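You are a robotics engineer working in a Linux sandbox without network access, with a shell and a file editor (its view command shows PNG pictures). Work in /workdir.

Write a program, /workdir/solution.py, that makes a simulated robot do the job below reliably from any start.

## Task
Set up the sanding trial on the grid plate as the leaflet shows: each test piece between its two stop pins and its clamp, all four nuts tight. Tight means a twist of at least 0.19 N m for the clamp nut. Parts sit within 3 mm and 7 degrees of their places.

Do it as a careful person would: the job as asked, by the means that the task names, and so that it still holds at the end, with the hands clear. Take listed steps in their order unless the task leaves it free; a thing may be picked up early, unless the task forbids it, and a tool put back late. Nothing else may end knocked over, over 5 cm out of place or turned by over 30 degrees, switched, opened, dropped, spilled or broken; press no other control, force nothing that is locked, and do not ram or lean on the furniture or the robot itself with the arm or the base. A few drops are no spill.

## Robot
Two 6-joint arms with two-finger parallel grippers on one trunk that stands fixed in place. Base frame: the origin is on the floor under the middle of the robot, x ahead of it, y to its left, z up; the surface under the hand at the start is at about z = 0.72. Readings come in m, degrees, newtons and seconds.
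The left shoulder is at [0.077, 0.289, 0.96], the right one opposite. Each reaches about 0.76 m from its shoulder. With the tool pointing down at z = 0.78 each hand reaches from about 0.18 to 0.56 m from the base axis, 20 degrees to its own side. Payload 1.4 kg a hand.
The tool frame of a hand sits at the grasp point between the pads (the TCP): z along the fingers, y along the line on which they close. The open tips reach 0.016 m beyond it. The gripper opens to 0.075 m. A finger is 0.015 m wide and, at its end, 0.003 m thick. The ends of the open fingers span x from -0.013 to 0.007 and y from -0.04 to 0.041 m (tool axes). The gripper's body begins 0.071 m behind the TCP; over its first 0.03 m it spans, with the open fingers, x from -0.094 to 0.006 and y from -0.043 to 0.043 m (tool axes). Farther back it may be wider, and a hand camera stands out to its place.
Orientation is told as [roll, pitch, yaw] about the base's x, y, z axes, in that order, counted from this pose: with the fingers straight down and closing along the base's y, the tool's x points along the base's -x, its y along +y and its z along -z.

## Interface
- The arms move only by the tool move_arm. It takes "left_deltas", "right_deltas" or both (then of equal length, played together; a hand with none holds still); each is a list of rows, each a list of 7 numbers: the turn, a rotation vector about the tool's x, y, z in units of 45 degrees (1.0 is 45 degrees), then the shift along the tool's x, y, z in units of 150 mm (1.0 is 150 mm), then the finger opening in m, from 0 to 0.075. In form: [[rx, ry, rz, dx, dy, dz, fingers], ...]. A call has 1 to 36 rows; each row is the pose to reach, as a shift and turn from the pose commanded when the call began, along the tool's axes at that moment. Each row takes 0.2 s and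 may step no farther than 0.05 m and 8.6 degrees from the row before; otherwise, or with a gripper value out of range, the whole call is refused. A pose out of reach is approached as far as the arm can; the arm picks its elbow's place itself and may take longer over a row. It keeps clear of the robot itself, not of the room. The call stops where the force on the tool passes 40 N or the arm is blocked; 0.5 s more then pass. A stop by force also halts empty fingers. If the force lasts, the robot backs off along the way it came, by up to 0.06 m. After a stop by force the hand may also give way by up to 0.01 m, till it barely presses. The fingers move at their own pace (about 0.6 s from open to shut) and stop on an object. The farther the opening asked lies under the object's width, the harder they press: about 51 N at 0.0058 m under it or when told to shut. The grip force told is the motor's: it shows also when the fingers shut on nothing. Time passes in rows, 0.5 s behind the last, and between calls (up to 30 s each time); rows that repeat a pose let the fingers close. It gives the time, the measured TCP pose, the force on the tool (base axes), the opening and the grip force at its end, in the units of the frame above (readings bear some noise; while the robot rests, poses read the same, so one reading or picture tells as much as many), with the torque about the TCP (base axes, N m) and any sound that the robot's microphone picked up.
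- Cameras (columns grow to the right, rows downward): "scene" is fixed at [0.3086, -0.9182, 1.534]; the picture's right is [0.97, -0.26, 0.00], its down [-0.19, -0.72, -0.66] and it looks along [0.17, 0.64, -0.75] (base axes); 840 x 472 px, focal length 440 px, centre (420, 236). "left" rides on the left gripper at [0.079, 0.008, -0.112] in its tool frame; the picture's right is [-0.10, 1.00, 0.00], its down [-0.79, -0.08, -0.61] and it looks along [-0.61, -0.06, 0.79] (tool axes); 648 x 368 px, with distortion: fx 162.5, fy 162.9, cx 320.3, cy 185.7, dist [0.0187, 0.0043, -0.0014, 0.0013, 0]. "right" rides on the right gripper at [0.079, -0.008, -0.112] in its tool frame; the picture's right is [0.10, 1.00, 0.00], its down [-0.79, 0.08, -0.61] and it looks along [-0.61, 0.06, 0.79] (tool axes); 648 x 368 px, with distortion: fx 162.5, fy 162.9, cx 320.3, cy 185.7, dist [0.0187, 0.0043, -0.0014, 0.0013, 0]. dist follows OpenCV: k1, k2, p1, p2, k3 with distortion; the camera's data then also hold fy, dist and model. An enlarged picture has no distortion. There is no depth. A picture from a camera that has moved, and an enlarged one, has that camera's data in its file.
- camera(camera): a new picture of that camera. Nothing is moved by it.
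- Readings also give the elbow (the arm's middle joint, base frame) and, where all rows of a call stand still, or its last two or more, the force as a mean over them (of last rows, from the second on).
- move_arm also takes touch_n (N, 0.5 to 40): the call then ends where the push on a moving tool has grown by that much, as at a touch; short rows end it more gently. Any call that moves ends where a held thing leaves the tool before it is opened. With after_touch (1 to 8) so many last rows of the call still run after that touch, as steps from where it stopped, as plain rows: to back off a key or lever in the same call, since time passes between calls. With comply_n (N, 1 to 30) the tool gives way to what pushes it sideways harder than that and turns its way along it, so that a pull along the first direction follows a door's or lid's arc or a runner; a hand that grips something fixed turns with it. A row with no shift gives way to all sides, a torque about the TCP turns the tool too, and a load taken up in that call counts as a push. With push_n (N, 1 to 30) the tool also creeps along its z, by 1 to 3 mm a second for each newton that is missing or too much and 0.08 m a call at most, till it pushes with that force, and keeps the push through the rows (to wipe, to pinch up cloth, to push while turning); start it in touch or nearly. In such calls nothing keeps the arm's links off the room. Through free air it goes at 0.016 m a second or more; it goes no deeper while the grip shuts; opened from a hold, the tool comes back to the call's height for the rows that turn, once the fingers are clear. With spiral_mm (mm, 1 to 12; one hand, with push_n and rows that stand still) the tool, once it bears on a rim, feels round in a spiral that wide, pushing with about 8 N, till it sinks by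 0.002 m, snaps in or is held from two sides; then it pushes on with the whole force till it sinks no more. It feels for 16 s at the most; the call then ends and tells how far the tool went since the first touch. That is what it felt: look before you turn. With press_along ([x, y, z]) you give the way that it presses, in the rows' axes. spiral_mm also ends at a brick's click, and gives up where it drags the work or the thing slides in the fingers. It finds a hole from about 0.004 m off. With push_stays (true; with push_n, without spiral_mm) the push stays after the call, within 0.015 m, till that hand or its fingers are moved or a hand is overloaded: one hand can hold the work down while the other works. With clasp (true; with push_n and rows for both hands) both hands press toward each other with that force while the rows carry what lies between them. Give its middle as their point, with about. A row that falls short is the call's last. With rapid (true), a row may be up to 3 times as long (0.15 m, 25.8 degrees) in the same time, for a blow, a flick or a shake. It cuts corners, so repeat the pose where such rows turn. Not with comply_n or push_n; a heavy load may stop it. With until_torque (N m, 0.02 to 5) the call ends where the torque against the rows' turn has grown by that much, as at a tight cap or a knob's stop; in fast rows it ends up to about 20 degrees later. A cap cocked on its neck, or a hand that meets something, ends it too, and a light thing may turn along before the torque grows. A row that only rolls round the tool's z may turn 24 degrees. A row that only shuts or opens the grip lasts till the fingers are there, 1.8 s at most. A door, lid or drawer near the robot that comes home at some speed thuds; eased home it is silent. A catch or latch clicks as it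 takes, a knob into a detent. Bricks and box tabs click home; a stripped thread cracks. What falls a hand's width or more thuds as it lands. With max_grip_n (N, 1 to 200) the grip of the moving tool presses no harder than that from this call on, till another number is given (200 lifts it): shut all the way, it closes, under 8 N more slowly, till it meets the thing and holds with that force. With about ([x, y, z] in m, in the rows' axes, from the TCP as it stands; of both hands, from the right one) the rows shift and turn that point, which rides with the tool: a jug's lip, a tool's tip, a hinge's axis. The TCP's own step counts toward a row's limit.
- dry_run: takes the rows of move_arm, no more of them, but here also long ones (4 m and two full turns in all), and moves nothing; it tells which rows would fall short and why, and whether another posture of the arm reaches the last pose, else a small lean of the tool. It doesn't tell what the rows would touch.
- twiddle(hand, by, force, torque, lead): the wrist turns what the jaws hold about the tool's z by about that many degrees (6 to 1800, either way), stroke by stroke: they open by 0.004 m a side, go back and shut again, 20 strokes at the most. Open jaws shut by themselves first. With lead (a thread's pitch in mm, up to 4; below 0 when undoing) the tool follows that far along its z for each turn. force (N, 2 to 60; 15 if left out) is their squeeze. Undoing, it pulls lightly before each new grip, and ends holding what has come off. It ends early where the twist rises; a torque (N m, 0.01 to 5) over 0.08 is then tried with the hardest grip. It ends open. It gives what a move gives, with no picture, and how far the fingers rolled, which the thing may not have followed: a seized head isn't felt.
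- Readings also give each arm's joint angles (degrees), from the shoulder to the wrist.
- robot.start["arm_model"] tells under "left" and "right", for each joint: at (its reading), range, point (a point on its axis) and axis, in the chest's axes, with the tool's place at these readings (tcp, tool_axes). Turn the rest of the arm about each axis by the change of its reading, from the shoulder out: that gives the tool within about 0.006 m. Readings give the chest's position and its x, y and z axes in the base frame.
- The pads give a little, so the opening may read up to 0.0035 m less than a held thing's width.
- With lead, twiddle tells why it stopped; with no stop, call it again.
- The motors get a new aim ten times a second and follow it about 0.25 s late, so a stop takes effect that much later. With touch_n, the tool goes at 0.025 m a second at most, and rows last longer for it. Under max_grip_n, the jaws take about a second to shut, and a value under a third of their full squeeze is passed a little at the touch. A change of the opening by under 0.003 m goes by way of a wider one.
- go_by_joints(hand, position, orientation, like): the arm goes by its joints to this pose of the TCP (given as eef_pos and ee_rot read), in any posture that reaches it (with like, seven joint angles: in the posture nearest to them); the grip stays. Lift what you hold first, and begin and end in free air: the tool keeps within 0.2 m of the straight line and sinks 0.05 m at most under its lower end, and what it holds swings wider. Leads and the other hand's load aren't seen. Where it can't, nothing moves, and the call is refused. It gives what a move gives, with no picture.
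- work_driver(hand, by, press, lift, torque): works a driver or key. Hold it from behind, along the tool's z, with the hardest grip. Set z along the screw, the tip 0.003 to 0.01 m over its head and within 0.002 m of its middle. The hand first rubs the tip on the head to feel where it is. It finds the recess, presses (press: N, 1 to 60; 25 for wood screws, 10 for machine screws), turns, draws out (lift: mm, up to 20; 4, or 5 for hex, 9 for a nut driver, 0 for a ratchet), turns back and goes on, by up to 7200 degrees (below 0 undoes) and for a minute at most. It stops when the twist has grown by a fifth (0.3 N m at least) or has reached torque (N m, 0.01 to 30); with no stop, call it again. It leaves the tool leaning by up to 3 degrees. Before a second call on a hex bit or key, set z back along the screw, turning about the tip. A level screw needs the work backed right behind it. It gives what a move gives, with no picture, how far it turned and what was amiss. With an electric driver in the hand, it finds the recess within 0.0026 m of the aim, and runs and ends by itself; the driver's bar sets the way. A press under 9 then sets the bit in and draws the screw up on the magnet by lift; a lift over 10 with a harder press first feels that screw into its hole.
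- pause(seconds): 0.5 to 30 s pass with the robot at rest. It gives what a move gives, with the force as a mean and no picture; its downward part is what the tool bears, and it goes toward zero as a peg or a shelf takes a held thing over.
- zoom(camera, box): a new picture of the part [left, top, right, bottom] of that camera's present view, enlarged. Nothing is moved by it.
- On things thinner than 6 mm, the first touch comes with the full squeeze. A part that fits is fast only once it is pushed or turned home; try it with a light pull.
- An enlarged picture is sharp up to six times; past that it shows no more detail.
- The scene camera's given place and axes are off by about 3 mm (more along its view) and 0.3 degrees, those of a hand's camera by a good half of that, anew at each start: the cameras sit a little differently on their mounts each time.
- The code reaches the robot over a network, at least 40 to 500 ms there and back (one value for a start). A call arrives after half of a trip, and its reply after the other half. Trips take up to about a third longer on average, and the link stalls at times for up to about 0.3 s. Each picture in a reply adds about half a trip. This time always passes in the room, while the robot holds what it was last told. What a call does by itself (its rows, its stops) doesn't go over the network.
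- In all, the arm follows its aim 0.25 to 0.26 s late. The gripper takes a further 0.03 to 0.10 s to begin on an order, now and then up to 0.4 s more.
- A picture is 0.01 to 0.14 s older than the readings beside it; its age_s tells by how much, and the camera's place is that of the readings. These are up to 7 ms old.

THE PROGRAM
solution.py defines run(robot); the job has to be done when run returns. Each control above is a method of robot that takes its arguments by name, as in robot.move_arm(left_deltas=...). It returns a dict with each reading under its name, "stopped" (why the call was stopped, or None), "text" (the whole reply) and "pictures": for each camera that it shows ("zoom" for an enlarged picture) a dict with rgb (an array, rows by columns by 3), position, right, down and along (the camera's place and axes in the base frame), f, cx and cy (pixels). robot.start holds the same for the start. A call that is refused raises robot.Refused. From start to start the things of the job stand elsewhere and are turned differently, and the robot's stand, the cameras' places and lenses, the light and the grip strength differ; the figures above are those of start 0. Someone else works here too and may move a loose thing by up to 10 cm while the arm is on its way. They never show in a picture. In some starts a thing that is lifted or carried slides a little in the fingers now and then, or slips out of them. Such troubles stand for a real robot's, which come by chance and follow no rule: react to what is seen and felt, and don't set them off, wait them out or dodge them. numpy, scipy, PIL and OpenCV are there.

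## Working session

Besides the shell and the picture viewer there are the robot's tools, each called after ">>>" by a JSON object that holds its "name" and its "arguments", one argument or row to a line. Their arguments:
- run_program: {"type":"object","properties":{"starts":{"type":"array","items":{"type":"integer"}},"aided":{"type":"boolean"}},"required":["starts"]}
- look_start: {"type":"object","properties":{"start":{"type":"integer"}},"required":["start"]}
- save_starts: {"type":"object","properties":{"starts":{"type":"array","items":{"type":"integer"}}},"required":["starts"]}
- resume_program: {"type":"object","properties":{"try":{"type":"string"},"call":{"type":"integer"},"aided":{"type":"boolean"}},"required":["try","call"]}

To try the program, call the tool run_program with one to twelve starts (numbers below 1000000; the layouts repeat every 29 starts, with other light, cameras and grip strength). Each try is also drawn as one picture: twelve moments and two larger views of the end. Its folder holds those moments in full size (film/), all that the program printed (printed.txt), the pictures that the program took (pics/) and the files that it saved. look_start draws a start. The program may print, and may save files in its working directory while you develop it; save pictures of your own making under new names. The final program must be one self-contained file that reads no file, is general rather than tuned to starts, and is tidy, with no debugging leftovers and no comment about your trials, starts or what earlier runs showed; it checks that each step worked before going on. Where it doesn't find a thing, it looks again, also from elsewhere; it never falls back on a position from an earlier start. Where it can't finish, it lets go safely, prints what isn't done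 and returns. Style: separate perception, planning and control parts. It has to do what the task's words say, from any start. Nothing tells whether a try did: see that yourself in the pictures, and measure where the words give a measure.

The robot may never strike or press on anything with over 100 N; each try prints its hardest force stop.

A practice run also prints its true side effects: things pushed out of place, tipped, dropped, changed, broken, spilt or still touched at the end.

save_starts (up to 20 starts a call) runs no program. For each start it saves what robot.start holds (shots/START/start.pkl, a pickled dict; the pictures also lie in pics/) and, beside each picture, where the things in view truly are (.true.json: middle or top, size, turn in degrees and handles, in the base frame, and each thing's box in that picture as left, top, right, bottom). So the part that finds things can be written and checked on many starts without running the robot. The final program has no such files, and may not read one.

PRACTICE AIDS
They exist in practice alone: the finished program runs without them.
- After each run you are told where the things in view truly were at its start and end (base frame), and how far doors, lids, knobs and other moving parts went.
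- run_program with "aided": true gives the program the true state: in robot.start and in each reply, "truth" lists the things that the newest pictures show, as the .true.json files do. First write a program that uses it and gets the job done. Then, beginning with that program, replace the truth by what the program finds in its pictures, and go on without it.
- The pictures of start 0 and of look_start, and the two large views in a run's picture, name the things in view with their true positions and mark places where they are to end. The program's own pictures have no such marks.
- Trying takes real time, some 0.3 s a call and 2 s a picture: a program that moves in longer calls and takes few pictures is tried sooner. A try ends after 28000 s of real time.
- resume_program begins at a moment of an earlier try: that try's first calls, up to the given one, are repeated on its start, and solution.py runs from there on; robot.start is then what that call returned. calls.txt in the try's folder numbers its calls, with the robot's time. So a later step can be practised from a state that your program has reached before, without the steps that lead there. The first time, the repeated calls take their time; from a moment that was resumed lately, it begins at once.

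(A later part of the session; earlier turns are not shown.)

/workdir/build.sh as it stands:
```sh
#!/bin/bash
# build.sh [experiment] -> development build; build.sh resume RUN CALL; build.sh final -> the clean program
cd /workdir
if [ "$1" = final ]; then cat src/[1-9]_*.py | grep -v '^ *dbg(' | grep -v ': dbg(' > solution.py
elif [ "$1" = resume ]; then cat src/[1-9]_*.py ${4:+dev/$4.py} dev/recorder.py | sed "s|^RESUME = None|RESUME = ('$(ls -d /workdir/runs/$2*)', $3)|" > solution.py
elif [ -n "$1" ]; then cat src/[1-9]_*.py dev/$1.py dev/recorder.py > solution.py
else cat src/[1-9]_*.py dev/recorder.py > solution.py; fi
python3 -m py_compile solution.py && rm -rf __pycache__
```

```bash
cd /workdir && cat src/6_job.py
```

```text
# ======================================================================================
# The job
# ======================================================================================

THREAD_LEAD = 1.25 * MM
SLACK_TORQUE, TIGHT_TORQUE = 0.1, 0.33      # N m beyond what the wrist reads while a nut runs free

# Where the hands look from, in the base frame: x, y, z, yaw and tilt.
LOOKOUTS = {
    "right": [(0.32, -0.22, 0.96, 0, 10), (0.30, -0.50, 0.96, -10, 5), (0.46, -0.50, 0.96, -10, 20),
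              (0.32, -0.68, 0.96, -30, 15), (0.48, -0.25, 0.96, 0, 20), (0.26, -0.36, 0.93, 0, -15)],
    "left": [(0.32, 0.04, 0.96, -25, 15), (0.30, 0.22, 0.96, 0, 5), (0.48, 0.10, 0.96, -20, 25),
             (0.42, 0.34, 0.96, 0, 15), (0.26, 0.12, 0.93, -20, -15)],
}
KINDS = (RACK, PIN, CLAMP, NUT) + PIECES


class Job:
    def __init__(self, robot):
        self.robot = robot
        self.right, self.left = Arm(robot, "right"), Arm(robot, "left")
        self.arms = []          # the arms that know where the plate is
        self.bench = Bench()
        self.steps = leaflet_steps()
        self.done = {}
        self.tried = []         # the legs that were begun for the present step
        self.started = []       # the nut that is on a stud but not yet tight

    # ---- getting to know the bench

    def use(self, arm):
        """Clears the way for an arm."""
        for other in (self.right, self.left):
            if other is not arm:
                other.park()

    def calibrate(self, arm):
        """Shows the plate to an arm's camera from several postures; tells whether it mostly was where expected."""
        fixes = []
        for x, y, z, turn, tilt in ((0, 0.12, 0.12, 0, 10), (0.02, 0.1, 0.08, 85, 0), (0.04, 0.08, 0.08, 0, 35),
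                                    (0.02, 0.1, 0.07, -85, 0), (-0.03, 0.13, 0.07, 0, -15), (-0.04, 0.16, 0.07, 0, 20)):
            goal = arm.facing((x, y * arm.outward, z), turn * DEG, tilt * DEG)
            if len(fixes) < 5 and arm.is_easy(goal):
                arm.travel(goal)
                fixes.append(arm.fix_on_plate(arm.look(), self.bench))
                arm.fix_mount()
        return 2 * sum(fixes) >= len(fixes)

    def prepare(self, arm):
        """Finds the plate and teaches an arm how its readings relate to it."""
        self.use(arm)
        for spot in LOOKOUTS[arm.side]:
            arm.move(arm.in_base(*spot), grip=OPEN)
            arm.fix_mount()
            view = arm.look()
            if arm.guess_plate(view) and arm.fix_on_plate(view, self.bench) and self.calibrate(arm):
                arm.ready = True
                return
            arm.calibration = Calibration(arm.chain, arm.angles)

    def glance(self, arm, kinds=KINDS):
        """Takes a wide picture, to correct the hand's pose and to see what lies around."""
        view = arm.look()
        arm.fix_on_plate(view, self.bench)
        if kinds:
            self.bench.notice(view.without([arm.held] * bool(arm.held)), kinds)

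    def survey(self, arm, enough, least=0):
        """Looks around from one place after another until enough() holds."""
        for count, spot in enumerate(LOOKOUTS[arm.side]):
            if count >= least and enough():
                break
            self.use(arm)
            arm.travel(arm.in_base(*spot), grip=OPEN)
            self.glance(arm)
        for t in self.bench.loose: dbg("   knows", t.kind.name, pp(arm.calibration.plate @ frame(t.middle, t.pose[:3, :3])), round(t.score, 2))

    def look_over(self, point):
        """Brings one camera after another to where it sees a point well, and yields its arm."""
        for turn, height in ((0, 0.07), (60, 0.09), (-60, 0.09)):
            for arm in sorted(self.arms, key=lambda arm: np.linalg.norm(arm.shoulder - point) - 0.1 * (not arm.parked)):
                goals = [arm.facing((*point[:2], height), turn * DEG, tilt * DEG) for tilt in (0, 20, 40, -20)]
                goals = [goal for goal in goals if arm.is_easy(goal)]
                if goals:
                    self.use(arm)
                    arm.travel(goals[0], grip=OPEN)
                    yield arm
                    break

    def look_for(self, lost):
        """Looks for a thing that has got away, around where it last was."""
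        self.bench.fallen.add(lost.kind)
        for arm in self.look_over(lost.middle):
            self.glance(arm)
            for t in self.bench.of_kind(lost.kind): dbg("   knows", t.kind.name, pp(frame(t.middle, t.pose[:3, :3])), round(t.score, 2))
            if len(self.bench.of_kind(lost.kind)) >= self.wanted(lost.kind):
                break

    def wanted(self, kind):
        return sum(step.kind is kind for step in self.steps if step not in self.done)

    def find(self, kind, goal):
        """The loose things of a kind: fallen ones and those on the plate first, then the handiest."""
        for _ in range(2):
            for arm in self.arms[::-1] if kind in PIECES else self.arms:
                if not self.bench.of_kind(kind):
                    self.survey(arm, lambda: self.bench.of_kind(kind))
            if self.bench.of_kind(kind) and kind in PIECES:
                return [max(self.bench.of_kind(kind), key=lambda thing: thing.score)]
            if self.bench.of_kind(kind):
                return sorted(self.bench.of_kind(kind), key=lambda thing: np.linalg.norm(thing.middle - self.right.shoulder)
                              + 0.3 * distance(thing.pose, goal) + thing.upright - self.bench.plate.is_under(thing.middle))
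            self.bench.fallen.add(kind)
        raise Missing(f"no loose {kind.name} was found")

    # ---- taking and carrying

    def spot(self, arm, thing, height):
        """Measures a thing that lies before the hand at about this height."""
        view = self.bench.clear_view(arm.look_closely(thing), thing)
        start = Thing(thing.kind, slid(thing.pose, view.pose, height), seated=thing.seated)
        seen = max((refine_resting(view, start, reach * MM) for reach in (3, 7)), key=lambda t: t.score)
        dbg("      spot", tw(twist_between(thing.pose, seen.pose, thing.middle)), round(seen.score, 2), "z", round(seen.pose[2, 3] / MM, 1))
        if seen.score < 0.55:
            self.bench.loose.remove(thing)
            raise Moved(f"the {thing.kind.name} is not where it was seen")
        thing.pose = seen.pose

    def pick(self, arm, thing, grasp):
        planned = Thing(thing.kind, thing.pose)
        arm.travel(thing.pose @ grasp.tool, grip=grasp.opening)
        self.glance(arm)
        if (thing not in self.bench.loose or not same_place(thing, planned) or abs(thing.turned_from(planned.pose)) > 15 * DEG
                or clearance((thing.pose @ grasp.tool)[None], grasp.width, grasp.opening, self.bench.around(thing))[0] < -1 * MM):
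            raise Moved(f"the {thing.kind.name} is not where it was seen")
        height = thing.pose[2, 3]
        self.spot(arm, thing, height)
        goal = thing.pose @ grasp.tool
        arm.move(shifted(goal, z=thing.corners[:, 2].max() + 5 * MM - lowest(goal)))
        self.spot(arm, thing, height)
        arm.settle(thing.pose @ grasp.tool, 1.5 * MM)
        self.spot(arm, thing, height)
        before = inv(thing.pose) @ arm.pose
        arm.set_grip(0)
        dbg("      closed", arm.opening, arm.force)
        self.bench.loose.remove(thing)
        if abs(arm.opening - grasp.width) > 6 * MM:
            arm.set_grip(grasp.opening)
            raise Lost(thing, "was missed by the fingers")
        arm.take(thing, before @ frame((0, apply(inv(before), thing.kind.middle)[1], 0)))
        self.check_hold(arm)
        thing.seated = False
        arm.move(shifted(arm.pose, z=15 * MM), arm.raised(arm.pose), step=5 * MM, within=np.inf)
        dbg("      lifted", arm.opening, arm.force)

    def check_hold(self, arm):
        """Measures how the thing sits in the fingers, where it may have slid."""
        thing = arm.held
        view, swivel = self.bench.clear_view(arm.look_closely(thing), thing), 4.0 if thing.kind is CLAMP else 1.0
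        seen = refine(view, thing, (1.0, 0.7, 0.7, 1.0, 0.7, swivel), 4 * MM, arm.pose[:3, :3])
        dbg("      hold", tw(twist_between(inv(arm.hold), inv(arm.pose) @ seen.pose, apply(inv(arm.pose), thing.middle))), round(seen.score, 2))
        if seen.score < 0.6:
            slid_on = refine(view, thing, (2.5, 0.7, 4.0, 1.5, 8.0, swivel), 8 * MM, arm.pose[:3, :3])
            dbg("      hold2", tw(twist_between(inv(arm.hold), inv(arm.pose) @ slid_on.pose, apply(inv(arm.pose), thing.middle))), round(slid_on.score, 2))
            if slid_on.score > seen.score + 0.15 and np.linalg.norm(slid_on.middle - thing.middle) < 10 * MM:
                seen = slid_on
        if seen.score > 0.5:
            arm.take(thing, inv(seen.pose) @ arm.pose)

    def choose_leg(self, things, goal):
        """The easiest first leg, on the way of one of the things to the goal, that the robot says it can make."""
        blocked = []
        for leg in (leg for slack in (14 * MM, 7 * MM) for thing in things
                    for leg in plan_legs(self.arms, self.bench, thing, goal, slack, self.tried)):
            arm, start, end = leg.arm, leg.thing.pose @ leg.grasp.tool, leg.place @ leg.grasp.tool
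            if any(arm is other and np.allclose(pose, tool, atol=0.02) for other, pose in blocked for tool in (start, end)):
                continue
            self.use(arm)
            arm.rise()
            dbg(*DEBUG["quiet"])
            if not arm.can_reach(arm.raised(start), shifted(start, x=-8 * MM, z=-8 * MM)):
                blocked.append((arm, start))
            elif not arm.can_reach(arm.raised(start), arm.raised(end), shifted(end, x=-8 * MM, z=-8 * MM)):
                blocked.append((arm, end))
            else:
                return leg
        self.bench.loose = [thing for thing in self.bench.loose if thing not in things]
        raise Lost(things[0], "lies where no hand can take it")

    def fetch(self, kind, goal):
        """Takes a thing so that it can go to the goal, putting it down to change the grasp if need be."""
        for _ in range(4):
            leg = self.choose_leg(self.find(kind, goal), goal)
            self.tried.append(leg)
            self.pick(leg.arm, leg.thing, leg.grasp)
            if leg.final:
                return leg.arm, leg.place
            self.put_down(leg.arm, leg.place)
        raise Trouble(f"the {kind.name} could not be brought to its place")

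    def bring(self, arm, place):
        arm.travel(place @ arm.hold)
        self.glance(arm)
        self.check_hold(arm)

    def put_down(self, arm, place):
        """Puts the held thing on the table."""
        thing = arm.held
        self.bring(arm, place)
        arm.move(shifted(place, z=7 * MM) @ arm.hold)
        self.sink(arm, place, -4 * MM)
        arm.let_go()
        thing.pose = frame((*thing.pose[:2, 3], place[2, 3]), place[:3, :3])
        self.bench.loose.append(thing)
        arm.rise()

    # ---- fitting

    def line_up(self, arm, place, within):
        """Lowers the held thing to a place in free air, by sight, so that the joints keep moving one way.

        A test piece or a clamp comes from behind, so as not to land on what it is to lie against.
        """
        back = np.array([0, 0] if arm.held.kind in (PIN, NUT) else [3.5, 3.5] if arm.held.kind is CLAMP else [6, 2]) * MM
        for count, height in enumerate((7, 3, 0, -0.7, 7, 3, 0, -0.7, 7, 3, 0)):
            arm.move(shifted(place, x=-np.interp(height, (0, 3, 7), (0, *back[::-1])), z=height * MM) @ arm.hold, step=6 * MM)
            self.glance(arm, ())
            miss = twist_between(arm.held.pose, place, place[:3, 3])
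            dbg("      line up", height, tw(miss), arm.force)
            if height < 4 and np.linalg.norm(miss[:2]) < within + 0.08 * MM * count and np.linalg.norm(miss[3:]) < 1 * DEG:
                return

    def sink(self, arm, place, height):
        """Lowers the held thing straight down to a height over its place; tells how high it has stayed."""
        arm.move(shifted(arm.pose, z=place[2, 3] + height - arm.held.pose[2, 3]), step=2 * MM, touching=True)
        dbg("      sink", round(height / MM), tw(twist_between(place, arm.held.pose, place[:3, 3])), arm.force)
        return arm.held.pose[2, 3] - place[2, 3]

    def fit_in(self, arm, place, mouth, is_in):
        """Lowers the held thing into a hole or over a stud, met at the height of mouth, until is_in() holds.

        A pin in a tilted hand is aimed a little short: its tip slides forward as it bears down.
        """
        self.bring(arm, place)
        for attempt in range(8):
            aside = 0.7 * np.sqrt(attempt) * MM * np.array([np.cos(2.4 * attempt), np.sin(2.4 * attempt)])
            aside -= (2.2 + 0.6 * attempt) * MM * (place @ arm.hold)[:2, 2] * (arm.held.kind is PIN)
            self.line_up(arm, shifted(place, *aside, mouth + 3 * MM), 0.7 * MM)
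            if is_in(self.sink(arm, place, mouth - 8 * MM)):
                return
            arm.move(shifted(arm.pose, z=place[2, 3] + mouth + 12 * MM - arm.held.pose[2, 3]), step=5 * MM)
            self.check_hold(arm)
            if clearance((place @ arm.hold)[None], arm.opening, arm.opening, self.bench.around())[0] < -1.5 * MM:
                break
        raise Trouble(f"the {arm.held.kind.name} does not go into its place")

    def slide_home(self, arm, place, mouth):
        def is_in(height):
            for depth in (3, 7):
                if 2 * MM < height < mouth - 4 * MM:
                    height = self.sink(arm, place, -depth * MM)
            return height < mouth - 8.5 * MM

        self.fit_in(arm, place, mouth, is_in)

    def lay_against_pins(self, arm, place):
        self.bring(arm, place)
        arm.move(shifted(place, x=-9 * MM, z=24 * MM) @ arm.hold)
        aim = shifted(place, x=-0.3 * MM)
        ledge = CLAMP.size[2] * any(other.kind is CLAMP and abs((other.pose - place)[1, 3]) < PITCH for other in self.bench.placed)
        for attempt in range(5):
            if attempt:
                arm.move(shifted(arm.pose, x=-6 * MM, z=16 * MM + ledge), step=5 * MM)
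                self.check_hold(arm)
            self.line_up(arm, shifted(aim, x=-1.5 * MM, z=3 * MM + ledge), 1.0 * MM)
            if ledge:
                arm.move(shifted(aim, x=2 * MM, z=ledge) @ arm.hold, step=2 * MM, touching=True)
            arm.move(shifted(aim, z=-2 * MM) @ arm.hold, step=2 * MM, touching=True)
            self.glance(arm, ())
            miss = twist_between(arm.held.pose, place, place[:3, 3])
            dbg("      laid", tw(miss), arm.force)
            if np.linalg.norm(miss[:2] * (0.5, 1)) < 1.2 * MM + 0.15 * MM * attempt and miss[2] > -5 * MM:
                break
            aim = shifted(aim, *np.clip(0.5 * miss[:2], -1 * MM, 1 * MM))
        if miss[2] < -1 * MM:
            self.sink(arm, place, -3 * MM)
        arm.let_go(push=max(miss[0], 0) + 3 * MM)

    def measure(self, arm, kind, place, height=0.0):
        """The thing that is expected at a place, as the camera finds it there."""
        self.glance(arm, ())
        thing = Thing(kind, shifted(place, z=height), seated=kind is PIN)
        view = self.bench.clear_view(arm.look_closely(thing), thing)
        spread = (3, 3, 0.3, 0.1, 0.1, 5) if kind in PIECES else (0.5, 0.5, 3, 0.1, 0.1, 5 if kind is CLAMP else 0.01)
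        seen = max((refine(view, thing, spread, reach * MM) for reach in (3, 7)), key=lambda t: t.score)
        dbg("   measured", kind.name, tw(twist_between(place, seen.pose, place[:3, 3])), round(seen.score, 2))
        return seen

    def confirm(self, arm, step, within):
        """Books a step as done if one of two looks finds its thing in place; else the thing counts as loose again."""
        if step in self.done:
            self.bench.placed.remove(self.done.pop(step))
        for again in (False, True):
            arm = next(self.look_over(step.place[:3, 3]), arm) if again else arm
            seen = self.measure(arm, step.kind, step.place)
            x, y, z = (seen.pose - step.place)[:3, 3]
            if seen.score > 0.4 and np.linalg.norm([x, y, max(z, 0)]) < within and abs(seen.turned_from(step.place)) < 5 * DEG:
                self.book(step, seen)
                return True
        self.bench.loose += [seen] * int(seen.score > 0.55)
        self.bench.fallen.add(step.kind)
        return False

    def book(self, step, thing):
        self.done[step] = thing
        self.bench.placed.append(thing)

    # ---- tightening

    def turns_for(self, arm, place, hold):
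        """The turns of a nut, clockwise, that make the longest stroke which the arm can follow."""
        turns = turning_range(arm, place, hold)
        for cut in (0, 2, 3, 4, 5):
            turns = turns[cut:len(turns) - cut]
            tools = [shifted(place, z=5 * MM) @ level(0, 0, 0, turn) @ hold for turn in turns[::3]]
            if len(turns) > 9 and arm.can_reach(arm.raised(tools[0]), *tools):
                dbg("      turns", (turns[[0, -1]] + yaw_of(place @ hold)) / DEG)
                return turns
        return turns[:0]

    def stroke(self, arm, tools, twists):
        """Turns the held nut through these tool poses; tells whether it has become tight.

        The twists read so far are mostly those of the nut running free, so they tell the wrist's own friction.
        """
        def twist():
            twists.append(arm.torque[2])
            dbg("         twist", round(yaw_of(arm.pose) / DEG), arm.torque, arm.force)
            return twists[-1] - np.median(twists[:12])

        yaws = np.array([yaw_of(tool) for tool in tools])
        ahead = tools[1:]
        while ahead:
            arm.move(ahead.pop(0), touching=True)
            felt = twist()
            if felt > TIGHT_TORQUE:
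                return True
            if ahead and felt < SLACK_TORQUE:
                arm.move(*ahead[::-1][::3][::-1], touching=True, until_torque=0.27)
                ahead = tools[max(np.argmin(np.abs(wrap(yaws - yaw_of(arm.pose)))), len(tools) - len(ahead)) + 1:]
                twist()
        return False

    def set_on_stud(self, arm, place):
        """Sets the held nut on its stud and gives it a first turn."""
        mouth = STUD.size[2] - place[2, 3]
        turns = self.turns_for(arm, place, arm.hold)
        turns = turns if len(turns) else np.zeros(1)
        self.fit_in(arm, place @ level(0, 0, 0, turns[0]), mouth, lambda height: height < mouth - 1.2 * MM)
        low = shifted(place, z=arm.held.pose[2, 3] - place[2, 3] - 3 * MM)
        self.started.append(Thing(NUT, place))
        try:
            self.stroke(arm, [low @ level(0, 0, 0, turn) @ arm.hold for turn in turns], [])
        finally:
            arm.let_go(14 * MM)

    def tighten(self, place):
        """Turns the nut that is on a stud, stroke by stroke, until it is down and tight."""
        for arm, hold in ways_to_turn(self.arms, place):
            self.use(arm)
            turns = self.turns_for(arm, place, hold)
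            if len(turns):
                break
        else:
            raise Trouble("no hand has room to turn the nut")
        nut, height, twists = self.started[0], 6 * MM, []
        advance = THREAD_LEAD * (turns[0] - turns[-1]) / (2 * np.pi)

        def tools(height):
            return [shifted(place, z=height) @ level(0, 0, 0, turn) @ hold for turn in turns]

        arm.travel(tools(height)[0], grip=NUT.size[0] + 14 * MM)
        for count in range(int(16 * MM / advance)):
            seen = self.measure(arm, NUT, place, height)
            if seen.score > 0.35:
                height = max(0, height + (seen.pose[2, 3] - place[2, 3] - height) * (0.6 if count else 1))
            arm.settle(tools(height)[0], 1.2 * MM)
            arm.set_grip(0)
            if abs(arm.opening - NUT.size[0]) > 5 * MM:
                arm.set_grip(NUT.size[0] + 14 * MM)
                raise Lost(self.started.pop(), "has come off its stud")
            arm.take(nut, hold)
            try:
                tight = self.stroke(arm, tools(max(height - 2.5 * MM, -1.5 * MM)), twists)
                dbg("      stroke", tight, round(height / MM, 1), tw(twist_between(place, nut.pose, place[:3, 3]))[:5], arm.force, arm.opening)
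            finally:
                arm.let_go(14 * MM)
            if tight and height < 2.5 * MM:
                return
            height = max(height - advance, 0)
            arm.move(*tools(height + 3 * MM)[::3][::-1])
        raise Trouble("the nut does not get tight")

    # ---- the steps

    def carry_out(self, step):
        if not self.started:
            arm, place = self.fetch(step.kind, step.place)
            if step.kind is PIN:
                self.slide_home(arm, place, -PIN.corners[:, 2].min())
            elif step.kind is CLAMP:
                self.slide_home(arm, place, STUD.size[2])
            elif step.kind is NUT:
                self.set_on_stud(arm, place)
            else:
                self.lay_against_pins(arm, place)
        if step.kind is NUT:
            self.tighten(step.place)
            self.book(step, self.started.pop())
        else:
            arm.let_go()
            arm.rise()
            if not self.confirm(arm, step, min(1.9 + 0.15 * len(self.tried), 2.6) * MM):
                raise Lost(Thing(step.kind, step.place), "does not sit well")

    def free_hands(self):
        """Puts down on the table whatever a hand still holds, and lifts the hands clear."""
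        for arm in self.arms:
            try:
                arm.rise()
            except Trouble:
                arm.let_go()
                arm.rise()
                raise
            if arm.held:
                thing = arm.held
                places = free_places(self.bench, thing, thing.pose, round(lean_of(thing.pose) / DEG) * (not thing.upright))
                costs = efforts(arm, self.bench, thing, places, [Grasp(arm.hold, arm.opening, arm.opening + 10 * MM)])[:, 0]
                ranked = [places[k] for k in np.argsort(costs + [3 * distance(place, thing.pose) for place in places])]
                self.put_down(arm, next((place for place in ranked[:40] if arm.can_reach(
                    arm.raised(place @ arm.hold), shifted(place, x=-8 * MM, z=-8 * MM) @ arm.hold)), ranked[0]))

    def attempt(self, step):
        """Carries a step out, starting it anew when it goes wrong."""
        lost, self.tried = None, []
        for _ in range(10):
            dbg("STEP", step.kind.name, step.letter)
            try:
                self.free_hands()
                if lost:
                    self.look_for(lost)
                lost = None
                return self.carry_out(step)
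            except (Trouble, self.robot.Refused) as trouble:
                dbg("!!", trouble)
                lost, reason = getattr(trouble, "thing", lost), trouble
                if isinstance(trouble, Missing):
                    break
        raise Trouble(reason)

    def inspect(self):
        """Looks again at the test pieces and the clamps that have no nut yet; tells whether all are still in place."""
        count = len(self.done)
        for letter, y, *_ in STATIONS:
            steps = [step for step in self.steps if step in self.done and step.letter == letter and step.kind is not PIN]
            arm = next(self.look_over(np.array([STUD_X + 0.06, y, 0])), None)
            for step in steps[:1 if steps[-1].kind is NUT else 2] if arm else ():
                self.confirm(arm, step, 2.7 * MM)
                if step not in self.done: dbg("!! inspection", step.kind.name, step.letter)
        return len(self.done) == count

    def get_ready(self):
        for arm, kinds in ((self.left, PIECES), (self.right, (PIN, CLAMP, NUT))):
            self.prepare(arm)
            if arm.ready:
                self.arms.insert(0, arm)
                self.survey(arm, lambda: all(len(self.bench.of_kind(kind)) >= self.wanted(kind) for kind in kinds), 3)
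        if not self.arms:
            raise Trouble("the grid plate was not found")

    def do(self):
        self.get_ready()
        for left_out in ((CLAMP, NUT), (NUT,), ()):
            for _ in range(3):
                for step in self.steps:
                    if step not in self.done and step.kind not in left_out:
                        self.attempt(step)
                if self.inspect() or not left_out:
                    break


def run(robot):
    job = Job(robot)
    for part in (job.do, job.free_hands, lambda: job.use(None)):
        try:
            part()
        except (Trouble, robot.Refused) as trouble:
            print("Stopped:", trouble)
    for step in job.steps:
        if step not in job.done:
            print(f"Not done: {step.kind.name} at {step.letter}")
```

```bash
cd /workdir && ./build.sh && wc -l solution.py
```

```text
2024 solution.py
```

>>> {"name": "run_program", "arguments": {
  "starts": [8,0,9,13]
}}

```text
start 8: the program ran to its end; ended at 1905 s after 1175 calls; force stops 0; side effects: none; picture: runs/035_start8/film.png
truly, at the start (base frame, m): beech test piece middle [0.264, 0.103, 0.734], turned 108.0 degrees; stop pin middle [0.516, -0.374, 0.743], turned -106.0 degrees; stop pin middle [0.505, -0.413, 0.743], turned -106.0 degrees; side clamp middle [0.235, -0.403, 0.725], turned -91.0 degrees; primed test piece middle [0.242, 0.225, 0.734], turned -76.0 degrees; stop pin middle [0.494, -0.451, 0.743], turned -106.0 degrees; stop pin middle [0.483, -0.49, 0.743], turned -106.0 degrees; side clamp middle [0.253, -0.467, 0.725], turned -158.0 degrees; brass test piece middle [0.536, 0.106, 0.734], turned 69.0 degrees; stop pin middle [0.554, -0.385, 0.743], turned -106.0 degrees; stop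 pin middle [0.543, -0.424, 0.743], turned -106.0 degrees; side clamp middle [0.361, -0.391, 0.725], turned -81.0 degrees; lacquered test piece middle [0.441, 0.107, 0.734], turned -65.0 degrees; stop pin middle [0.532, -0.462, 0.743], turned -106.0 degrees; stop pin middle [0.521, -0.501, 0.743], turned -106.0 degrees; side clamp middle [0.336, -0.489, 0.725], turned -101.0 degrees
truly, at the end (base frame, m): beech test piece middle [0.39, -0.006, 0.75], turned 90.0 degrees; stop pin middle [0.462, -0.022, 0.738], turned -105.0 degrees; side clamp middle [0.298, -0.006, 0.741], turned -90.0 degrees; primed test piece middle [0.374, -0.102, 0.75], turned -90.0 degrees; stop pin middle [0.43, -0.118, 0.738], turned -75.0 degrees; stop pin middle [0.366, -0.182, 0.738], turned -50.0 degrees; side clamp middle [0.298, -0.103, 0.741], turned -91.0 degrees; brass test piece middle [0.341, -0.199, 0.75], turned 90.0 degrees; stop pin middle [0.366, -0.214, 0.738], turned -90.0 degrees; side clamp middle [0.297, -0.198, 0.741], turned -91.0 degrees; lacquered test piece middle [0.358, -0.295, 0.75], turned -90.0 degrees; stop pin middle [0.398, -0.278, 0.738], turned -90.0 degrees; stop pin middle [0.398, -0.31, 0.738], turned -75.0 degrees; side clamp middle [0.298, -0.294, 0.741], turned -91.0 degrees; clamp nut middle [0.288, -0.006, 0.754], turned 89.0 degrees; clamp nut middle [0.288, -0.294, 0.754], turned 47.0 degrees

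start 0: the program ran to its end; ended at 1627 s after 1135 calls; force stops 0; side effects: none; picture: runs/035_start0/film.png
truly, at the start (base frame, m): beech test piece middle [0.341, 0.064, 0.734], turned -101.0 degrees; stop pin middle [0.5, -0.434, 0.743], turned -89.0 degrees; stop pin middle [0.5, -0.474, 0.743], turned -89.0 degrees; side clamp middle [0.296, -0.467, 0.725], turned -85.0 degrees; primed test piece middle [0.326, 0.16, 0.734], turned -88.0 degrees; stop pin middle [0.501, -0.514, 0.743], turned -89.0 degrees; stop pin middle [0.501, -0.554, 0.743], turned -89.0 degrees; side clamp middle [0.299, -0.53, 0.725], turned 115.0 degrees; brass test piece middle [0.599, 0.005, 0.734], turned 118.0 degrees; stop pin middle [0.54, -0.434, 0.743], turned -89.0 degrees; stop pin middle [0.54, -0.474, 0.743], turned -89.0 degrees; side clamp middle [0.415, -0.426, 0.725], turned -99.0 degrees; lacquered test piece middle [0.477, 0.156, 0.734], turned -118.0 degrees; stop pin middle [0.541, -0.514, 0.743], turned -89.0 degrees; stop pin middle [0.541, -0.554, 0.743], turned -89.0 degrees; side clamp middle [0.37, -0.52, 0.725], turned -94.0 degrees
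truly, at the end (base frame, m): beech test piece middle [0.44, -0.055, 0.75], turned -90.0 degrees; side clamp middle [0.348, -0.056, 0.741], turned -90.0 degrees; primed test piece middle [0.424, -0.151, 0.75], turned -90.0 degrees; stop pin middle [0.48, -0.169, 0.738], turned -45.0 degrees; stop pin middle [0.416, -0.264, 0.738], turned -60.0 degrees; side clamp middle [0.348, -0.152, 0.741], turned -91.0 degrees; brass test piece middle [0.392, -0.247, 0.75], turned 90.0 degrees; stop pin middle [0.416, -0.232, 0.738], turned -60.0 degrees; side clamp middle [0.347, -0.248, 0.741], turned -91.0 degrees; lacquered test piece middle [0.408, -0.343, 0.75], turned 90.0 degrees; stop pin middle [0.448, -0.328, 0.738], turned -75.0 degrees; stop pin middle [0.448, -0.36, 0.738], turned -56.0 degrees; side clamp middle [0.348, -0.345, 0.741], turned -92.0 degrees; clamp nut middle [0.338, -0.056, 0.754], turned -39.0 degrees; clamp nut middle [0.338, -0.248, 0.754], turned 78.0 degrees; clamp nut middle [0.338, -0.344, 0.754], turned -81.0 degrees

start 9: the program ran to its end; ended at 1603 s after 1133 calls; force stops 0; side effects: none; picture: runs/035_start9/film.png
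truly, at the start (base frame, m): beech test piece middle [0.325, 0.052, 0.734], turned -72.0 degrees; stop pin middle [0.524, -0.462, 0.743], turned -98.0 degrees; stop pin middle [0.519, -0.502, 0.743], turned -98.0 degrees; side clamp middle [0.273, -0.424, 0.725], turned -116.0 degrees; primed test piece middle [0.291, 0.171, 0.734], turned 54.0 degrees; stop pin middle [0.513, -0.541, 0.743], turned -98.0 degrees; stop pin middle [0.507, -0.581, 0.743], turned -98.0 degrees; side clamp middle [0.281, -0.545, 0.725], turned -76.0 degrees; brass test piece middle [0.584, 0.04, 0.734], turned -106.0 degrees; stop pin middle [0.564, -0.468, 0.743], turned -98.0 degrees; stop pin middle [0.558, -0.507, 0.743], turned -98.0 degrees; side clamp middle [0.359, -0.439, 0.725], turned -114.0 degrees; lacquered test piece middle [0.494, 0.108, 0.734], turned 27.0 degrees; stop pin middle [0.553, -0.547, 0.743], turned -98.0 degrees; stop pin middle [0.547, -0.587, 0.743], turned -98.0 degrees; side clamp middle [0.393, -0.506, 0.725], turned -98.0 degrees
truly, at the end (base frame, m): beech test piece middle [0.44, -0.055, 0.75], turned -90.0 degrees; side clamp middle [0.348, -0.056, 0.741], turned -91.0 degrees; primed test piece middle [0.423, -0.152, 0.75], turned 90.0 degrees; stop pin middle [0.48, -0.168, 0.738], turned -60.0 degrees; stop pin middle [0.416, -0.264, 0.738], turned -60.0 degrees; side clamp middle [0.347, -0.249, 0.741], turned -91.0 degrees; brass test piece middle [0.39, -0.248, 0.75], turned 89.0 degrees; stop pin middle [0.416, -0.232, 0.738], turned -60.0 degrees; side clamp middle [0.348, -0.153, 0.741], turned -91.0 degrees; lacquered test piece middle [0.408, -0.344, 0.75], turned -90.0 degrees; stop pin middle [0.448, -0.329, 0.738], turned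 -75.0 degrees; stop pin middle [0.448, -0.36, 0.738], turned -60.0 degrees; side clamp middle [0.348, -0.344, 0.741], turned -92.0 degrees; clamp nut middle [0.338, -0.248, 0.754], turned 138.0 degrees; clamp nut middle [0.338, -0.056, 0.754], turned 106.0 degrees; clamp nut middle [0.338, -0.344, 0.754], turned 176.0 degrees

start 13: the program ran to its end; ended at 1787 s after 1308 calls; force stops 0; side effects: none; picture: runs/035_start13/film.png
truly, at the start (base frame, m): beech test piece middle [0.274, 0.11, 0.734], turned -68.0 degrees; stop pin middle [0.457, -0.422, 0.743], turned -117.0 degrees; stop pin middle [0.439, -0.458, 0.743], turned -117.0 degrees; side clamp middle [0.19, -0.423, 0.725], turned -106.0 degrees; primed test piece middle [0.304, 0.258, 0.734], turned -92.0 degrees; stop pin middle [0.422, -0.493, 0.743], turned -117.0 degrees; stop pin middle [0.404, -0.529, 0.743], turned -117.0 degrees; side clamp middle [0.183, -0.527, 0.725], turned -94.0 degrees; brass test piece middle [0.484, 0.03, 0.734], turned -65.0 degrees; stop pin middle [0.493, -0.44, 0.743], turned -117.0 degrees; stop pin middle [0.475, -0.476, 0.743], turned -117.0 degrees; side clamp middle [0.324, -0.392, 0.725], turned -85.0 degrees; lacquered test piece middle [0.498, 0.199, 0.734], turned 160.0 degrees; stop pin middle [0.457, -0.511, 0.743], turned -117.0 degrees; stop pin middle [0.439, -0.547, 0.743], turned -117.0 degrees; side clamp middle [0.26, -0.499, 0.725], turned -76.0 degrees
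truly, at the end (base frame, m): beech test piece middle [0.34, -0.007, 0.75], turned -90.0 degrees; side clamp middle [0.248, -0.006, 0.741], turned -90.0 degrees; primed test piece middle [0.324, -0.102, 0.75], turned -90.0 degrees; stop pin middle [0.38, -0.086, 0.738], turned -60.0 degrees; side clamp middle [0.248, -0.198, 0.741], turned -91.0 degrees; brass test piece middle [0.292, -0.197, 0.75], turned -90.0 degrees; stop pin middle [0.316, -0.183, 0.738], turned -75.0 degrees; stop pin middle [0.316, -0.214, 0.738], turned -90.0 degrees; side clamp middle [0.247, -0.102, 0.741], turned -90.0 degrees; lacquered test piece middle [0.308, -0.293, 0.75], turned 90.0 degrees; stop pin middle [0.348, -0.278, 0.738], turned -84.0 degrees; stop pin middle [0.348, -0.31, 0.738], turned -75.0 degrees; side clamp middle [0.247, -0.294, 0.741], turned -90.0 degrees; clamp nut middle [0.238, -0.006, 0.754], turned -145.0 degrees; clamp nut middle [0.238, -0.294, 0.754], turned 92.0 degrees; clamp nut middle [0.238, -0.198, 0.754], turned 44.0 degrees
```

```bash
cd /workdir && cat dev/sum.sh && for s in 8 0 9 13; do echo "== $s"; cat runs/035_start$s/printed.txt | head; grep -n '!!' runs/035_start$s/dbg.txt | cut -c1-160; done
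```

```text
#!/bin/bash
# sum.sh RUN [pattern] : the main events of tries
for d in /workdir/runs/$1*; do echo "== $d"; grep -E "${2:-STEP|!!|Trace|Error|REFUSED|>>}" $d/dbg.txt | sed 's/  */ /g' | cut -c1-${3:-150}; done
== 8
521:#424 562s !! the brass test piece does not sit well
== 0
451:#356 380s !! the primed test piece does not sit well
535:#426 448s !! the lacquered test piece is not where it was seen
== 9
== 13
628:#512 556s !! the clamp slipped out of the fingers
648:#528 572s !! the clamp slipped out of the fingers
717:#582 629s !! the clamp slipped out of the fingers
1400:#1158 1522s !! the nut is not where it was seen
```

View /workdir/runs/035_start8/film.png

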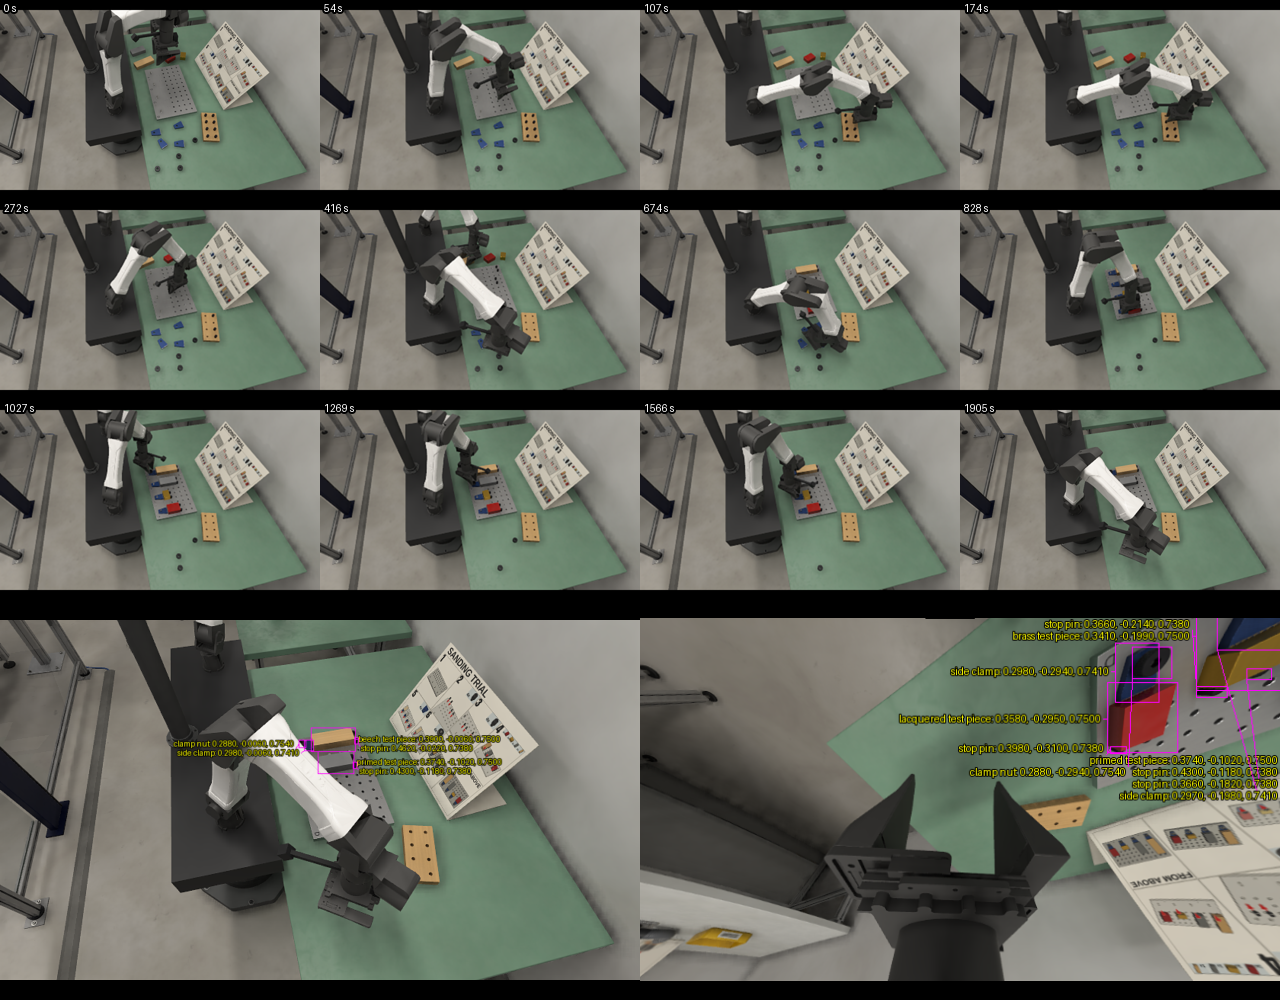

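```bash
cd /workdir && cp -r src src_bak_035 && cp solution.py dev/solution_035.py && sed -n 470,560p runs/035_start8/dbg.txt | grep -v 'move miss' | sed 's/  */ /g' | cut -c1-170
```

```text
#385 514s settle [ 1.53 -0.43 2.1 0.07 -0.26 -0.11] [ 1.5 0. -0.2]
#386 515s settle [-1.89 0.9 -3.17 0.2 0.31 0.14] [-4.3 0.5 1.4]
#387 516s settle [ 0.15 0.42 1.02 0.1 -0.19 0.06] [ 0.8 -1. 0.9]
#388 516s spot [-0.8 -0.02 -0.53 -0.01 0.06 0.14] 0.92 z -16.8
#389 518s closed 0.0359 [ 4.1 -0.5 1.4]
#390 518s hold [-0.12 -0.05 0.15 -0. -0.11 -0.06] 0.97
#391 522s lifted 0.0359 [-1.2 0.6 -4.3]
#393 526s plate [ 0.69 0.31 0.7 -0.01 -0.08 0.09] sd [0.17 0.16 0.19] 0.96 15
#394 526s hold [ 0.03 -0.03 -0.04 0.04 0.17 0. ] 0.99
#397 530s plate [-0.6 -0.36 0.33 -0.01 0.04 -0.07] sd [0.14 0.17 0.16] 0.95 13
#397 530s line up 7 [ 5.67 -1.1 -5.07 -0.37 -0. -0.3 ] [-1.2 1.2 -3.5]
#399 532s plate [ 0.02 0.47 -0.67 0.09 0.04 0.02] sd [0.13 0.15 0.14] 0.98 13
#399 532s line up 3 [ 1.54 2.01 -2.53 0.13 0.24 0.09] [-2.3 3.7 -2.9]
#401 533s plate [-0.15 -0.17 0.03 -0.03 0.01 -0.03] sd [0.12 0.14 0.13] 0.98 13
#401 533s line up 0 [-1.34 0.28 -0.6 0. 0.23 -0.04] [-2.4 3. -2.8]
#403 535s plate [ 0.12 -0.05 0.05 -0.01 -0. 0.01] sd [0.12 0.15 0.13] 1.0 12
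#403 535s line up -0.7 [-0.45 -0.93 3.1 -0.31 0.06 -0.01] [-1. 2.8 -3.9]
#405 537s plate [ 0.14 -0.04 0.08 -0.02 0. -0. ] sd [0.11 0.14 0.12] 0.98 13
#405 537s laid [-0.1 1.95 0.74 0.26 0.14 0.01] [ 0.2 -2.5 -2.4]
#407 539s hold [ 0.02 0.1 -0.12 -0.6 -0.14 -0.01] 0.97
#409 541s plate [-0.14 -0.02 -0.21 0.02 0.01 -0.02] sd [0.12 0.16 0.16] 1.0 13
#409 541s line up 7 [ 6.31 0.66 -6.95 0.02 0.2 -0.07] [-4.4 7.2 -1.9]
#411 543s plate [ 0.24 0.19 -0.03 0.02 -0. 0.02] sd [0.11 0.14 0.14] 1.0 13
#411 543s line up 3 [ 1.93 0.77 -3.71 0.24 0.13 0.21] [-2.3 2.8 -3. ]
#413 544s plate [ 0.07 0.14 -0.11 0.02 0.02 -0. ] sd [0.12 0.16 0.14] 0.98 12
#413 544s line up 0 [ 0.66 0.25 0.16 -0.13 -0.19 0.02] [-0.7 0.2 -2.1]
#415 546s plate [-0.28 -0.35 0.11 -0.04 0.01 -0.04] sd [0.11 0.14 0.13] 1.0 13
#415 546s laid [-0.1 0.93 0.51 0.22 -0.03 0.07] [-0.1 0.8 -2.6]
#419 551s plate [-0.21 -0.8 0.68 -0.15 -0.04 -0.05] sd [0.12 0.14 0.16] 0.97 15
#420 551s measured brass test piece [-2.77 0.13 -0.18 -0.11 0.12 2.59] 0.78
#423 562s plate [ 0.01 0.36 0.14 0.07 -0.01 0.01] sd [0.12 0.11 0.18] 0.8 16
#424 562s measured brass test piece [-2.48 0.07 -0.37 0.03 0.01 2.81] 0.6
#424 562s !! the brass test piece does not sit well
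#424 562s STEP brass test piece C
#426 564s plate [-0.27 -0.58 0.06 -0.09 0.07 -0.05] sd [0.11 0.11 0.16] 0.65 15
#426 564s knows brass test piece [-26.93 -47.94 13.63 0. 0. 2.8 ] 0.6
#426 564s leg right final cost 0.0 tilts [0, 0] yaws 3 0 width 50 64
#430 567s plate [-0.27 -0.1 -0.06 -0.01 0.06 0.05] sd [0.1 0.12 0.15] 0.97 11
#431 567s spot [ 0.69 -0.05 -1.29 0.09 0. -0.14] 0.88 z -1.7
#433 570s spot [ 0.5 0.22 0.09 0.06 0. -0.07] 0.91 z -1.6
#434 572s settle [-1.31 0.32 0.03 -0.2 0.03 -0.02] [-1.2 0.4 1.7]
#435 572s spot [-0.19 -0.04 0.24 0.06 0.01 0.14] 0.87 z -1.3
#436 574s closed 0.05 [-2.4 -0.5 4.3]
#437 574s hold [-0.38 0.11 -0.25 -0.06 -0.34 -0.07] 0.99
#438 578s lifted 0.05 [ 1.7 1.7 -7.8]
#440 579s plate [-0.54 -0.52 -0.02 -0.13 0.11 0.03] sd [0.1 0.13 0.16] 0.86 10
#441 579s hold [-0.07 -0.06 0.16 0.02 0.26 0.03] 0.97
#444 583s plate [ 0.18 -0.21 0.04 -0.04 -0.04 0.01] sd [0.1 0.12 0.15] 0.92 8
#444 583s line up 7 [ 6.92 -0.34 -6.85 -0.02 -0.02 0.02] [ 0.6 -0.3 -4. ]
#446 585s plate [-0.12 -0.02 -0.02 -0. 0.02 0.02] sd [0.09 0.12 0.13] 0.93 8
#446 585s line up 3 [ 1.31 -1.11 -2.77 -0.03 -0.01 -0.17] [-2.3 0.1 -3.5]
#448 587s plate [ 0.07 -0.06 -0.04 -0. -0.02 -0.02] sd [0.09 0.11 0.13] 0.97 8
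#448 587s line up 0 [ 0.09 -0.16 0.46 0.06 -0.21 -0.09] [-1.2 -0.2 -2.5]
#450 589s plate [ 0.11 -0.06 -0.04 -0. -0.03 -0.01] sd [0.09 0.11 0.13] 1.0 8
#450 589s laid [ 0.86 0.66 1.42 0.06 -0.24 -0.1 ] [-1.6 -0.3 -2.8]
#454 595s plate [-0.22 0.13 0.33 0.02 0.03 0.02] sd [0.1 0.12 0.16] 0.83 10
#455 595s measured brass test piece [-0.36 -1.19 -0.49 0.04 0. 0.17] 0.91
#455 595s STEP lacquered test piece D
#455 595s leg right final cost 0.5 tilts [20, 20] yaws 27 0 width 50 64
```

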